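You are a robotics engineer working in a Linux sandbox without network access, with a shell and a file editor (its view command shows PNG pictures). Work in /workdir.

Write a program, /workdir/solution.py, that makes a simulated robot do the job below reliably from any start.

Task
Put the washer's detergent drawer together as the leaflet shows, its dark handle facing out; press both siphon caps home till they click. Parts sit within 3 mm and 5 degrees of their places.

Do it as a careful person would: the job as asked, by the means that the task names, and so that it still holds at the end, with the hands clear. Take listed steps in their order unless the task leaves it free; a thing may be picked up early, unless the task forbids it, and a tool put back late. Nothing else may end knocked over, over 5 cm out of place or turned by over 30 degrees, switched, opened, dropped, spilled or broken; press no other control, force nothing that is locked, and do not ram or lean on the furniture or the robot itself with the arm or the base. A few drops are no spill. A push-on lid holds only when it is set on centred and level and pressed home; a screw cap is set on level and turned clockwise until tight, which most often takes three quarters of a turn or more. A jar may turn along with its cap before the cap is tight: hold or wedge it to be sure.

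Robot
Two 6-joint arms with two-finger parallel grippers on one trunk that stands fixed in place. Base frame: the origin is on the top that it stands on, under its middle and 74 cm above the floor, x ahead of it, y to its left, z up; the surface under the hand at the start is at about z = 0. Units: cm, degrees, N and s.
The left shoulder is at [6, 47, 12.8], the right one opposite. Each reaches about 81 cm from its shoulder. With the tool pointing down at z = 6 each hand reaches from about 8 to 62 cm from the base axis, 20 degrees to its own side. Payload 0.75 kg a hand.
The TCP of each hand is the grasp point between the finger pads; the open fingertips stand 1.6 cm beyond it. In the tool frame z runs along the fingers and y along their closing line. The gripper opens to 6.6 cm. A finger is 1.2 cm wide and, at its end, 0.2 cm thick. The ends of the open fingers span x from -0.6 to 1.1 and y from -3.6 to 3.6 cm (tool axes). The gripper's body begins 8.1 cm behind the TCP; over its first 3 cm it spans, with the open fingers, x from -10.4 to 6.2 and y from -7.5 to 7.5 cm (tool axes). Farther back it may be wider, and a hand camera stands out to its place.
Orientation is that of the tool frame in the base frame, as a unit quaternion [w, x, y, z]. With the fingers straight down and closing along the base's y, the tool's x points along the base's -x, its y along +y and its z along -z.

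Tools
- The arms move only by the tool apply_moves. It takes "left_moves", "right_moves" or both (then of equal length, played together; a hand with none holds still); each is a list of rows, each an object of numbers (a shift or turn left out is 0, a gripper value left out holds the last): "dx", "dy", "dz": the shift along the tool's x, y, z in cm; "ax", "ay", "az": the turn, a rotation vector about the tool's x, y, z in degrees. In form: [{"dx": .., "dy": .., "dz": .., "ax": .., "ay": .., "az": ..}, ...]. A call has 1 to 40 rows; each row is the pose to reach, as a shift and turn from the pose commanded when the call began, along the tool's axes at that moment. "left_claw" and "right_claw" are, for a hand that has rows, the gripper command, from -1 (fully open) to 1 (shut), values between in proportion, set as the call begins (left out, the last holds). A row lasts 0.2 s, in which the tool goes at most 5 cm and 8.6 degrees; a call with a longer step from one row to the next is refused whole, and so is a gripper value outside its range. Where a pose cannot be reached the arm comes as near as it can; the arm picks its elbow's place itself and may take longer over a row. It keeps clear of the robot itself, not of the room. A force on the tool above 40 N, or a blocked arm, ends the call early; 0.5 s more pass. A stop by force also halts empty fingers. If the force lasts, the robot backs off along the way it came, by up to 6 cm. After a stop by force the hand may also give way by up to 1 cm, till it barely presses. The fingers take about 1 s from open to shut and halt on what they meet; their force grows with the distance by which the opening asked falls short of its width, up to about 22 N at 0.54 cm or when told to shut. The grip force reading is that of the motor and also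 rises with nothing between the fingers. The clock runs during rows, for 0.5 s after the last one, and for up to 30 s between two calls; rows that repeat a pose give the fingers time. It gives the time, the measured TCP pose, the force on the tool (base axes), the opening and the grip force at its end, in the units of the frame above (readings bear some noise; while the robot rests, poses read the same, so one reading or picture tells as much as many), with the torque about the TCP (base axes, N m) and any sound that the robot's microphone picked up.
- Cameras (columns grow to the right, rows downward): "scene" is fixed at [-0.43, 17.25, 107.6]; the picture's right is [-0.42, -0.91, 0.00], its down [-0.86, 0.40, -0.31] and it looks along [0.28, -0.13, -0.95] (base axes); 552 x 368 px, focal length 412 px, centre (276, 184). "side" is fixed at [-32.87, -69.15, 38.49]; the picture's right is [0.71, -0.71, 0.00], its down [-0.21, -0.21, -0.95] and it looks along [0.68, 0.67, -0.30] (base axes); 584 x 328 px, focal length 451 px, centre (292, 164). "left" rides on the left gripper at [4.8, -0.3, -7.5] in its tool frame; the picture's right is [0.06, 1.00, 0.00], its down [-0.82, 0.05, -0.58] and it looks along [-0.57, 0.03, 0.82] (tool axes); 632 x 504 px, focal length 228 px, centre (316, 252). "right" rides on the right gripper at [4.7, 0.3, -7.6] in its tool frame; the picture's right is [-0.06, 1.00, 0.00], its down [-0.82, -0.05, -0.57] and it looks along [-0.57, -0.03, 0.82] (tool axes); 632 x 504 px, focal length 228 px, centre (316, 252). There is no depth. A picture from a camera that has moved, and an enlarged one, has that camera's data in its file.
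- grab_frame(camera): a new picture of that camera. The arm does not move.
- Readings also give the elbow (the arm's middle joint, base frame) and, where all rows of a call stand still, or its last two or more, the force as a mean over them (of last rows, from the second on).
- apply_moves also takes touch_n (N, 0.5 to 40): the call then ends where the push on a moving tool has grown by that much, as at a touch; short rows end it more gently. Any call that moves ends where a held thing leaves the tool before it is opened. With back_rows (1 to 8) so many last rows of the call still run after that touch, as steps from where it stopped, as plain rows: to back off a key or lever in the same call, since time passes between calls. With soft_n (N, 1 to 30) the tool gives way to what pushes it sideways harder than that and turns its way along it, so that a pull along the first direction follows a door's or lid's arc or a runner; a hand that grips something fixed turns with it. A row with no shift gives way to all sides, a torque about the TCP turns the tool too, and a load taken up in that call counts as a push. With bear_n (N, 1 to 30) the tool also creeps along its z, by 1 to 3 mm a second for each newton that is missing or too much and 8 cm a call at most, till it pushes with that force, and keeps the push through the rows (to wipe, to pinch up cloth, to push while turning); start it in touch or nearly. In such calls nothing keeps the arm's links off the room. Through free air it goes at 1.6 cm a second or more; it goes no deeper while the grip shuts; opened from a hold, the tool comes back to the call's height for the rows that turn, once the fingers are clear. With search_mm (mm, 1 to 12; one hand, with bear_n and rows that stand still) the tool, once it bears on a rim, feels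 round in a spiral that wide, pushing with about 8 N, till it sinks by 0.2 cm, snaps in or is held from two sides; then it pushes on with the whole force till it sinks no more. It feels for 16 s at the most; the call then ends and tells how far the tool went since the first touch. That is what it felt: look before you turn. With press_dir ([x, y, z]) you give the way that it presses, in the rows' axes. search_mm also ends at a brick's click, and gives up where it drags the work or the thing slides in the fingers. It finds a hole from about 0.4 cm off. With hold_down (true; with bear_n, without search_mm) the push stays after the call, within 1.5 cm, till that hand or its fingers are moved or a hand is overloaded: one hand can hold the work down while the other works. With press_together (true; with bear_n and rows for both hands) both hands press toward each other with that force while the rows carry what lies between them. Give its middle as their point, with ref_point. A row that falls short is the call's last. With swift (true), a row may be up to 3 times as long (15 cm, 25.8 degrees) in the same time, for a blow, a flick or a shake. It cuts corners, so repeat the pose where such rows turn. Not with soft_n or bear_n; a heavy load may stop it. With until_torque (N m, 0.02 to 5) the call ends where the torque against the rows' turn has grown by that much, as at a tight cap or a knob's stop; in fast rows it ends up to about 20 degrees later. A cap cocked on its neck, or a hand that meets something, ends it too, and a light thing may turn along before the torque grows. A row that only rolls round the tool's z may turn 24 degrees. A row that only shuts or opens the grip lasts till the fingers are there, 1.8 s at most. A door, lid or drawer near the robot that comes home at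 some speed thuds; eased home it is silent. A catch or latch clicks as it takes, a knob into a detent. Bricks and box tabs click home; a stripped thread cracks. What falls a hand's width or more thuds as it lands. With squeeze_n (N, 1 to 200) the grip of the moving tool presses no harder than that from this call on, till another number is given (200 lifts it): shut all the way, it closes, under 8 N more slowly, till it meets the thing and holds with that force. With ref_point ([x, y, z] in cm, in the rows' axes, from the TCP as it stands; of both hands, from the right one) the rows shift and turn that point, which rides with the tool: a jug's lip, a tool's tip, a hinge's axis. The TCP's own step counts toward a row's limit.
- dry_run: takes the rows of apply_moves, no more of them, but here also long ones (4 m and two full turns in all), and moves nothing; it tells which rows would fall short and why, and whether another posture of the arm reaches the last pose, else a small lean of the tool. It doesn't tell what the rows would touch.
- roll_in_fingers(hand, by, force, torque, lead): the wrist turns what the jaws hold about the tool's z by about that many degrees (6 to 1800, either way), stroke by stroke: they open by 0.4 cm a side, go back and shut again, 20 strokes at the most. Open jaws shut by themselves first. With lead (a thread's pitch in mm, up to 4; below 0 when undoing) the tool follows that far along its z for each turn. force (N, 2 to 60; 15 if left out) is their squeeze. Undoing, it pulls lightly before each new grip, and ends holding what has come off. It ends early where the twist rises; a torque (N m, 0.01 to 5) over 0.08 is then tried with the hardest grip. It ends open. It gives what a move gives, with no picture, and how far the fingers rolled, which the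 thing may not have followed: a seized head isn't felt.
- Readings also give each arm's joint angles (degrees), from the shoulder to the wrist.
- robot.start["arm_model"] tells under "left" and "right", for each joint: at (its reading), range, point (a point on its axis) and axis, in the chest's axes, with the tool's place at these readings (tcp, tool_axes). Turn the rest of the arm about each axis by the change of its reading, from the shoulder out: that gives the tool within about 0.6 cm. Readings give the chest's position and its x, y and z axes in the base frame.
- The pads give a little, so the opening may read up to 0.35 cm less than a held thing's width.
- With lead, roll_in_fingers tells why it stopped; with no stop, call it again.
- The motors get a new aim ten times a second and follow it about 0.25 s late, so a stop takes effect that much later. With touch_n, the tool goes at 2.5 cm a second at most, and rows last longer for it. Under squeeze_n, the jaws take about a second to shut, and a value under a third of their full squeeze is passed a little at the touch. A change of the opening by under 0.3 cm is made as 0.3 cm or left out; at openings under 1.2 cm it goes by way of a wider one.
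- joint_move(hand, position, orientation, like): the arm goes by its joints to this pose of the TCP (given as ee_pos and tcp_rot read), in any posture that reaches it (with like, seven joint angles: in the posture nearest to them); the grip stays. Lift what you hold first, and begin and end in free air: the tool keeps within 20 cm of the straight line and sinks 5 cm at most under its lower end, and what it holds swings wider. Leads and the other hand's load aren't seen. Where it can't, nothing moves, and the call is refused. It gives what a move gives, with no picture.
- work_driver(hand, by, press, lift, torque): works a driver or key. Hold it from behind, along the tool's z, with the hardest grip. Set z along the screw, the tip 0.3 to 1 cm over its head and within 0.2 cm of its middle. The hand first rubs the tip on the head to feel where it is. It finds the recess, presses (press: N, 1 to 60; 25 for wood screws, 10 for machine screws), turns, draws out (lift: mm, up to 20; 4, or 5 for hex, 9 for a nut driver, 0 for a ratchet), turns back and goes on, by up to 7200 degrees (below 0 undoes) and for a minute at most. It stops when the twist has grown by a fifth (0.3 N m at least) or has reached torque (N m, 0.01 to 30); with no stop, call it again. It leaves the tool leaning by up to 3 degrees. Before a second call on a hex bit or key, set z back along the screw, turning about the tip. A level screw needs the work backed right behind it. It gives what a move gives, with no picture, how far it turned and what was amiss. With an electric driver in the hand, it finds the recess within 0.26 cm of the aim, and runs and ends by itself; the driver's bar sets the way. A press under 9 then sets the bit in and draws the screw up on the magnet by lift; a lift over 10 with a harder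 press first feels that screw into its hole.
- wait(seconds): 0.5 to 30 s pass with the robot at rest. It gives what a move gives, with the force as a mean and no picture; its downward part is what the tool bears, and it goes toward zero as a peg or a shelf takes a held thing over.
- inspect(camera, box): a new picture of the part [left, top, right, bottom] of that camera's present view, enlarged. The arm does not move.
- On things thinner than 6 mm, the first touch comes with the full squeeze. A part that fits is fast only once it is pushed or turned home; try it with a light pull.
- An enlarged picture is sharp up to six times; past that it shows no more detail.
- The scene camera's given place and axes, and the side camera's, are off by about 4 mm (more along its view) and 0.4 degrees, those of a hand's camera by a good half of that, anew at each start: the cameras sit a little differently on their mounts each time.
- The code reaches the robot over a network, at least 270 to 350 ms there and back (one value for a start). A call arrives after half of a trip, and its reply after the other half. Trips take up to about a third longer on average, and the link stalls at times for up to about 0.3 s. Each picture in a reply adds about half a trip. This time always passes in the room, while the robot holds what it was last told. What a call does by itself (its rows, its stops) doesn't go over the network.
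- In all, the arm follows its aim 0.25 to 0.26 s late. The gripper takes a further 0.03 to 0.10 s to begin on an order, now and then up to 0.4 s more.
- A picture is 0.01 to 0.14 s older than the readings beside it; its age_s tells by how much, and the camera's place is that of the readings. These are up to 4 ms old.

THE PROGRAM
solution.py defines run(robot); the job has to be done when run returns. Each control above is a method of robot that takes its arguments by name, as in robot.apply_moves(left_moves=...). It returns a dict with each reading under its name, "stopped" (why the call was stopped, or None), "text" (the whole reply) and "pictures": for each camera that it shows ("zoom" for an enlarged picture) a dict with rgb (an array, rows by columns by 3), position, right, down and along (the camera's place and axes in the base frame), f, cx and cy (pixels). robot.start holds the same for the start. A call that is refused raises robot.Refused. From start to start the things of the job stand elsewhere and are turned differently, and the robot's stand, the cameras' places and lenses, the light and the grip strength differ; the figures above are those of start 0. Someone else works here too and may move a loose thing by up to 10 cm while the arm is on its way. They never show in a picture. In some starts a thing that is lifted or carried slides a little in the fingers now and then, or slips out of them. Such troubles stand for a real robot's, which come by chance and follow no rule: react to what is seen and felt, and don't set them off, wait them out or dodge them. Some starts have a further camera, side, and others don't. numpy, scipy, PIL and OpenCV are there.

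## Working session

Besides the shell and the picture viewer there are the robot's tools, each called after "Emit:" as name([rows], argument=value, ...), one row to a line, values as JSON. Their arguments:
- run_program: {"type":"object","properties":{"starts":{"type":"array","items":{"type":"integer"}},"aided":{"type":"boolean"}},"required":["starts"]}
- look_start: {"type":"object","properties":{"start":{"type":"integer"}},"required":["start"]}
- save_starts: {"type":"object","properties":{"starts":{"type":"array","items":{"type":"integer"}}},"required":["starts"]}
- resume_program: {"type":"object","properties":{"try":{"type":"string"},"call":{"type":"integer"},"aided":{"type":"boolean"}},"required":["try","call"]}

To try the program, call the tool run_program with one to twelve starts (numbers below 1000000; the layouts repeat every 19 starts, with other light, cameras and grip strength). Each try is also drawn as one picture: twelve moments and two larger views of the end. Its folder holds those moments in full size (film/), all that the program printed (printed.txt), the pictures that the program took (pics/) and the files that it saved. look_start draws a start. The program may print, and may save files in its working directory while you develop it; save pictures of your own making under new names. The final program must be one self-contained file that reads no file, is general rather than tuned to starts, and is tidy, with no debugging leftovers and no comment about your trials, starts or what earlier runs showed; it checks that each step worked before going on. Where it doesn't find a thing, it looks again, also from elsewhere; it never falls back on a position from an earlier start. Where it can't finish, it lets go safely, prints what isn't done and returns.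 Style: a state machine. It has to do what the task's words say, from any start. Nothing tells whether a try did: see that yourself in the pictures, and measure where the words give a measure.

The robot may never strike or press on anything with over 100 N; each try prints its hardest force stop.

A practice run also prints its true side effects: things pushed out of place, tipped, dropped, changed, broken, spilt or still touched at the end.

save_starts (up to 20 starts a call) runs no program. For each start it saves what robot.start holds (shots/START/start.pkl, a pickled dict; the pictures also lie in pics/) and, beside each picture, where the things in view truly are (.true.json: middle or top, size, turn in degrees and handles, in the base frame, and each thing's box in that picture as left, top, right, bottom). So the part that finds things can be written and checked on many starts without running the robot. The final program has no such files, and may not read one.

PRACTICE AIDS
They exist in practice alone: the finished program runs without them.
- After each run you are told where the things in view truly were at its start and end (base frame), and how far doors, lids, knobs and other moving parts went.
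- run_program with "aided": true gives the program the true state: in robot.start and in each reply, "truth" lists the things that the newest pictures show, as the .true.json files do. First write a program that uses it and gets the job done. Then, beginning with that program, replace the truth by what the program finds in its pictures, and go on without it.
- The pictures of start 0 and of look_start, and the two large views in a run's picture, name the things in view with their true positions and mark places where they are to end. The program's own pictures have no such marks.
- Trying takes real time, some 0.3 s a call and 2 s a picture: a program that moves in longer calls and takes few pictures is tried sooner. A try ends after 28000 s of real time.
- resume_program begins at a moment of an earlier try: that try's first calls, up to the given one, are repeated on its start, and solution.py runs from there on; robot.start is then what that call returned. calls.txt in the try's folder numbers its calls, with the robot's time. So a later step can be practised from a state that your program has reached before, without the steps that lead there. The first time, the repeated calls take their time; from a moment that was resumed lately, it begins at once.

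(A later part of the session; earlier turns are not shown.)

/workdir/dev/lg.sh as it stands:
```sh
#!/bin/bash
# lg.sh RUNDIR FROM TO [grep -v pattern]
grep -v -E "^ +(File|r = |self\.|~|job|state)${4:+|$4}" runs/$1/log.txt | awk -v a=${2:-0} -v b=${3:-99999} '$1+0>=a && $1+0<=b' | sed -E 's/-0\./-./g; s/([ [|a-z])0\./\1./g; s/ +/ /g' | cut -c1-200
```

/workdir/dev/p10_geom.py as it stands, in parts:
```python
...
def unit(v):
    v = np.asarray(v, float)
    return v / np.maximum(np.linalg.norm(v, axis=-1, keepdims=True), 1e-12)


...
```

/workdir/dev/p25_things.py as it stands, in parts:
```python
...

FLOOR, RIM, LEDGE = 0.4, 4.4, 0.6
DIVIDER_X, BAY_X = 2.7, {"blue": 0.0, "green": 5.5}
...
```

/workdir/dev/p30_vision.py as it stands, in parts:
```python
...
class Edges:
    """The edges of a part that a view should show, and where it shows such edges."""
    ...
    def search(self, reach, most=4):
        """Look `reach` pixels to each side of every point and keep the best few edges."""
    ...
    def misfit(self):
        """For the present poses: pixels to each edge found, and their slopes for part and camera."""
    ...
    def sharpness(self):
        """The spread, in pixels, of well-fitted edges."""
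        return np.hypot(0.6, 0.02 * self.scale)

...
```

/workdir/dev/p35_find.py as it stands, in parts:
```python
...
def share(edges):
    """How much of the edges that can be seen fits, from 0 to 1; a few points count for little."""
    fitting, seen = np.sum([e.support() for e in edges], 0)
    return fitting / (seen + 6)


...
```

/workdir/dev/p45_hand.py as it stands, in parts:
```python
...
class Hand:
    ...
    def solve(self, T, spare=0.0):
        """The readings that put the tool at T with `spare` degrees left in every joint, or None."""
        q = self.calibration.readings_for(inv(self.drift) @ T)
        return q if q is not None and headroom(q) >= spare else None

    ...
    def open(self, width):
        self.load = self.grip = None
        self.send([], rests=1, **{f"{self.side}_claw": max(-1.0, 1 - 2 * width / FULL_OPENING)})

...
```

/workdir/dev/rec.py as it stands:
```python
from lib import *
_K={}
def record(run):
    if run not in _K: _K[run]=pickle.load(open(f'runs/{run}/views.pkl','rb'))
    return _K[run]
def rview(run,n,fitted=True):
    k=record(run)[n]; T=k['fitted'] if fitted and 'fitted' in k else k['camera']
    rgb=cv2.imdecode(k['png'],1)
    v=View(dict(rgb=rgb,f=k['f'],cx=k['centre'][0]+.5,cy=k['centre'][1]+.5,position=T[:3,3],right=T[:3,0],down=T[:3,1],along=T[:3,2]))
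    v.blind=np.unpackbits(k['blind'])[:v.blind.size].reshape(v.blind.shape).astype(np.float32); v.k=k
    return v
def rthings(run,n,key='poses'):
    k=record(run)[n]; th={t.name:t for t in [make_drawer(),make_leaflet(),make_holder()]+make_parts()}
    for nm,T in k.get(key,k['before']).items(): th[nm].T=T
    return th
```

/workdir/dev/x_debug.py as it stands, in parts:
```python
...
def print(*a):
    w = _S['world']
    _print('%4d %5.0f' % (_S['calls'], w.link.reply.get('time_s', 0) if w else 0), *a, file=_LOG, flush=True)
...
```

View /workdir/tmp/a.png

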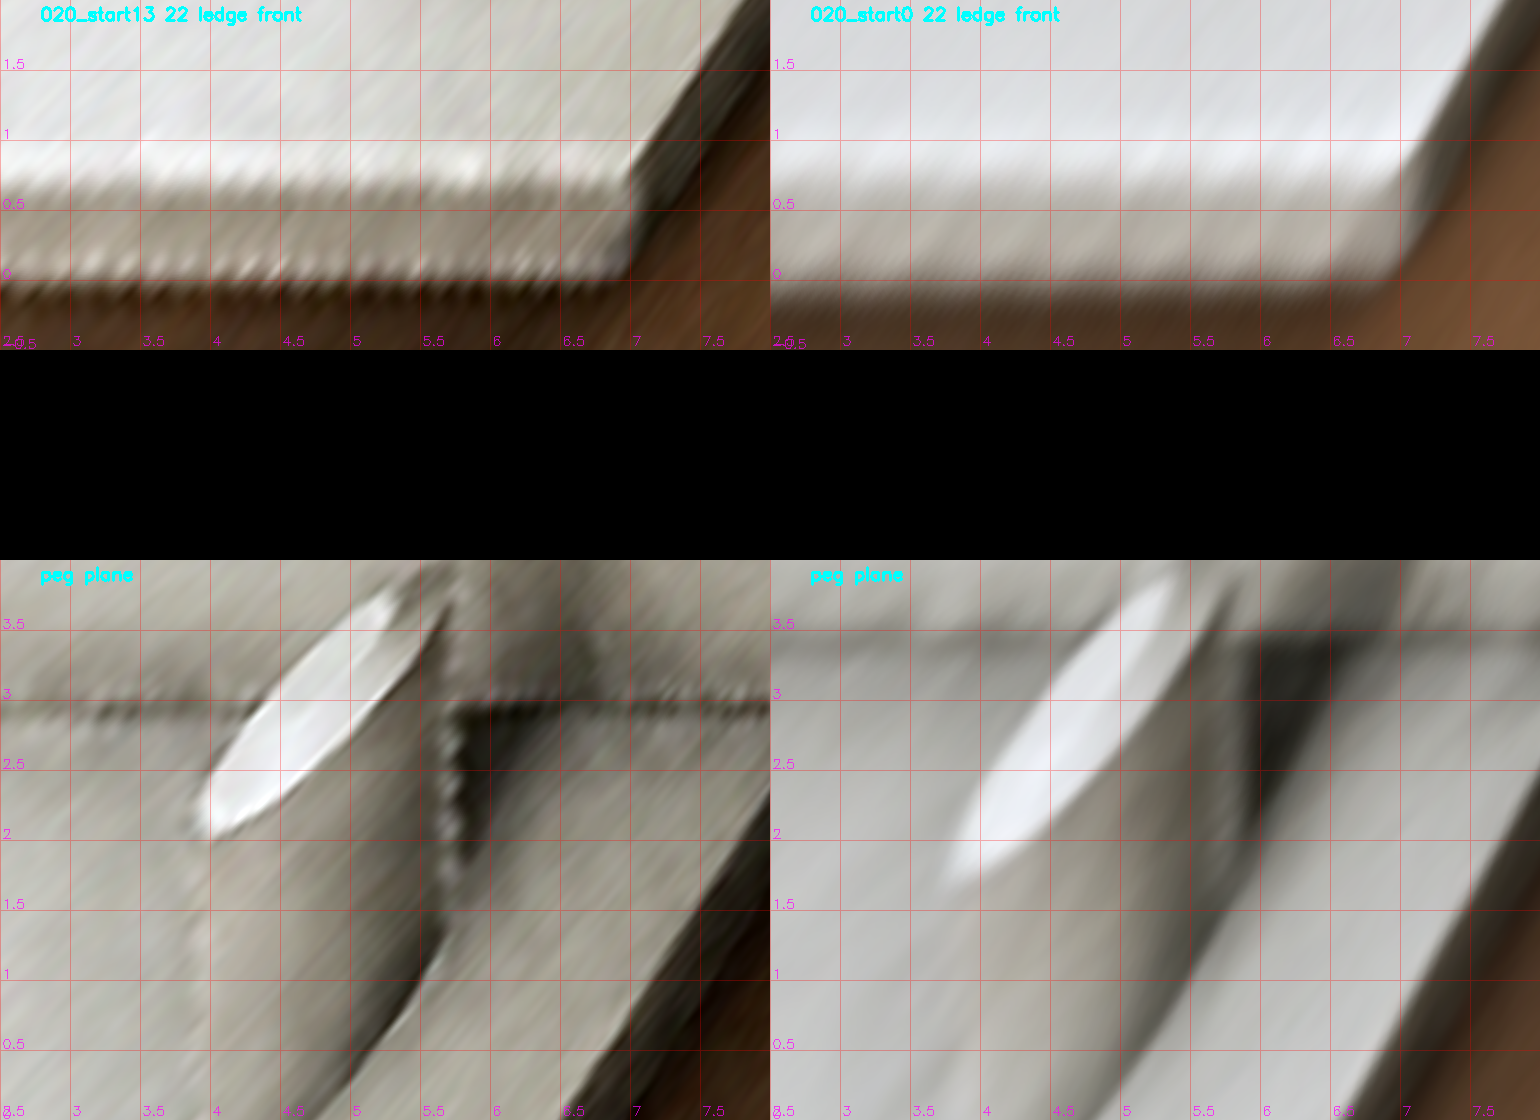

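```bash
cd /workdir && sed -i 's/^FLOOR, RIM, LEDGE = 0.4, 4.4, 0.6/FLOOR, RIM, LEDGE = 0.4, 4.4, 0.8/' dev/p25_things.py && for s in 6 17 14 0; do echo == $s; dev/lg.sh 020_start$s | grep -E "observe.*grip drift" | sed -E 's/grip drift \[[^]]*\]//' | cut -d' ' -f5-; done; cat > dev/t24.py <<'E'
from rec import *
def weakest(edges,flat=False):
    A=np.zeros((3,3));B=np.zeros((3,3))
    for e in edges:
        if not len(e.p): continue
        miss,J,_=e.misfit()
        s=(np.minimum(2*e.weight,1)*(np.abs(miss)<2*e.sharpness()[:,None])).max(1)[e.open]
        n=unit(J[:,:3]@e.part.T[:3,:3].T*((1,1,0) if flat else 1))[e.open] if 0 else (J[:,:3]@e.part.T[:3,:3].T/e.scale[:,None])[e.open]
        A+=n.T@(n*s[:,None]);B+=n.T@n
    k=2 if flat else 3
    return float(np.linalg.eigvals(np.linalg.solve(B[:k,:k]+2*np.eye(k),A[:k,:k])).real.min())
import re
for run in sys.argv[1:]:
    out=collections.defaultdict(list)
    for line in open(f'runs/{run}/log.txt'):
        m=re.search(r'(observe|look_at|confirm)',line)
        ids=re.findall(r'(\d+):[lrs] ((?:\w\w\d\.\d\d ?)+)',line)
        if not m or not ids: continue
        th=rthings(run,int(ids[0][0])); known=[t for t in th.values() if t.T is not None]
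        pre=ids[0][1].split()[-1][:2]
        c=[t for t in known if t.name[:2]==pre]
        vs=[rview(run,int(i)) for i,_ in ids][-2 if m[1]=='observe' else -1:]
        if not c: continue
        ed=max(([Edges(v,t,known).search(4) for v in vs] for t in c),key=lambda e:sum(len(x.p) for x in e)*(abs(share(e[:1])-float(ids[-len(vs)][1].split()[-1][2:]))<.06))
        out[m[1][0]+' '+ed[0].part.name].append('%s:%d/%d'%(ids[0][0],100*share(ed),100*weakest(ed,m[1]!='observe')))
    for k in sorted(out):
        if 'cap' not in k and k!='c drawer': print(run[4:],k,' '.join(out[k][:9]))
E
python dev/t24.py 020_start5 020_start17 020_start6
```

```text
== 6
[-.02 -.10 .11|.1 .2 .0]  45:r dr.94 bl.93 | 46:l dr.93 bl.76
[-.05 -.09 .12|.1 1.0 .0]  67:r dr.97 gr.56 | 68:l dr.95 gr.83
[.11 .00 -.02|.4 -.1 .0]  81:l dr.96 ri.95 | 82:r dr.84 ri.90
[.09 -.01 .09|.2 -3.0 -.0]  97:l dr.88 le.91 | 98:r dr.91 le.35
[.02 .08 -.03|.5 -.6 1.3]  110:l dr.84 ga.65 | 111:r dr.93 ga.82
[-.42 -.04 -.09|.5 2.1 -.5]  123:r dr.86 so.94 | 124:l dr.96 so.53
[-.28 -.00 -.29|.2 2.0 -.0]  136:r dr.96 bl.85 | 137:l dr.95 bl.42
[.12 .43 .37|2.5 -.3 -.0]  170:r dr.90 fa.90 | 171:l dr.58 fa.72
== 17
[-.05 -.09 .10|-.2 .1 -.0]  39:r dr.97 bl.93 | 40:l dr.96 bl.88
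[-.04 -.06 .09|.3 .5 -.0]  54:r dr.93 gr.73 | 55:l dr.93 gr.93
[.05 -.02 -.03|-.4 .1 -.1]  68:l dr.96 ri.86 | 69:r dr.97 ri.91
[-.02 -.01 -.01|-.6 -.1 .0]  83:l dr.98 le.96 | 84:r dr.91 le.92
[-.16 -.02 .07|-.0 .5 .2]  100:l dr.94 ga.64 | 101:r dr.97 ga.81
[.08 -.04 .02|.1 .2 -.1]  113:r dr.90 so.91 | 114:l dr.86 so.78
[.16 -.05 .00|.1 -.3 -.0]  128:r dr.96 bl.95 | 129:l dr.92 bl.89
[.05 -.14 .14|-1.1 -.2 .4]  144:r dr.93 fa.85 | 145:l dr.93 fa.96
== 14
[.04 -.10 .12|.1 -.4 .0]  41:r dr.95 bl.92 | 42:l dr.95 bl.88
[.03 -.04 .12|.7 .0 .0]  61:r dr.95 gr.67 | 62:l dr.93 gr.88
[-.15 -.03 -.17|.1 2.7 -.0]  77:l dr.92 ri.92 | 78:r dr.84 ri.54
[.00 .22 -.17|.6 1.4 1.8]  90:l dr.81 le.74 | 91:r dr.95 le.89
[.03 .11 -.07|.5 .8 3.7]  105:l dr.93 ga.57 | 106:r dr.76 ga.67
[-.15 .04 -.03|.3 .2 -.1]  120:r dr.73 so.73 | 121:l dr.95 so.71
[-.33 .01 -.26|.3 1.2 .0]  133:r dr.87 bl.76 | 134:l dr.92 bl.49
[.04 .30 -.01|.3 .1 .1]  149:r dr.87 fa.94 | 150:l dr.66 fa.86
== 0
[.00 -.11 .11|.3 -.0 -.0]  42:l dr.90 bl.87 | 43:r dr.97 bl.86
[.15 -.40 .36|.5 .5 -.0]  62:r dr.80 gr.87 | 63:l dr.93 gr.63
[-.19 .20 -.14|.1 1.1 1.3]  82:l dr.86 ri.75 | 83:r dr.85 ri.90
[-.16 -.15 -.12|.3 1.2 .0]  97:l dr.94 le.74 | 98:r dr.86 le.91
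[-.00 .03 -.08|.2 -.1 .8]  110:l dr.88 ga.77 | 111:r dr.91 ga.73
start5 c bleach insert 5:87/85
start5 c fascia 3:82/80
start5 c gate 6:92/87
start5 c left divider 12:96/86
start5 c right divider 10:63/56 74:60/55 77:70/19
start5 c softener insert 4:97/96
start5 l right divider 78:76/25 79:77/20
start5 o right divider 80:82/28 82:73/14 84:76/50 86:67/58 88:66/56 90:70/43 92:57/18 94:62/21 96:60/18
start17 c bleach insert 5:95/95 117:96/95
start17 c fascia 3:97/90 132:97/90
start17 c gate 8:91/62 87:92/66
start17 c left divider 14:96/87 72:96/87
start17 c right divider 12:96/75 59:96/75
start17 c softener insert 4:96/96 104:95/95
start17 l bleach insert 118:96/96 119:96/96
start17 l fascia 133:69/3 134:92/56 135:95/44
start17 l gate 88:87/73 89:85/64
start17 l left divider 73:93/47 74:87/53
start17 l right divider 60:95/62 61:91/68
start17 l softener insert 105:97/96 106:97/97
start17 o bleach insert 120:89/83 122:92/86 124:85/67 126:77/55 128:90/86
start17 o fascia 136:96/93 138:96/93 140:97/94 142:90/80 144:93/85
start17 o gate 90:82/67 92:92/68 94:93/74 96:87/65 98:81/57 100:79/49
start17 o left divider 75:92/79 77:89/84 79:91/74 81:79/50 83:95/90
start17 o right divider 62:86/76 64:90/81 66:69/56 68:92/77
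start17 o softener insert 107:91/88 109:93/87 111:86/69 113:84/72
start6 c bleach insert 5:97/97 127:97/97
start6 c fascia 3:92/82 140:91/78
start6 c gate 9:90/58 85:72/65 101:75/66
start6 c left divider 15:96/78 86:85/38
start6 c right divider 13:93/66 72:93/66
start6 c softener insert 4:97/96 114:96/95
start6 l bleach insert 128:96/96 129:96/97
start6 l fascia 32:96/63 33:95/57 141:83/53 142:96/74 143:96/73
start6 l gate 102:85/71 103:89/76
start6 l left divider 87:89/72 88:92/68
start6 l right divider 73:93/71 74:92/66
start6 l softener insert 115:96/96 116:95/94
start6 o bleach insert 130:70/56 132:89/73 134:56/45 136:62/49
start6 o fascia 144:94/91 146:94/89 148:95/91 150:94/90 152:59/18 156:95/93 158:94/88 160:94/88 162:94/86
start6 o gate 104:82/46 106:92/46 108:65/34 110:77/49
start6 o left divider 89:94/91 91:92/91 93:94/88 95:92/77 97:85/39
start6 o right divider 75:85/67 77:90/87 79:85/79 81:94/86
start6 o softener insert 117:87/65 119:83/62 121:68/46 123:68/45
```

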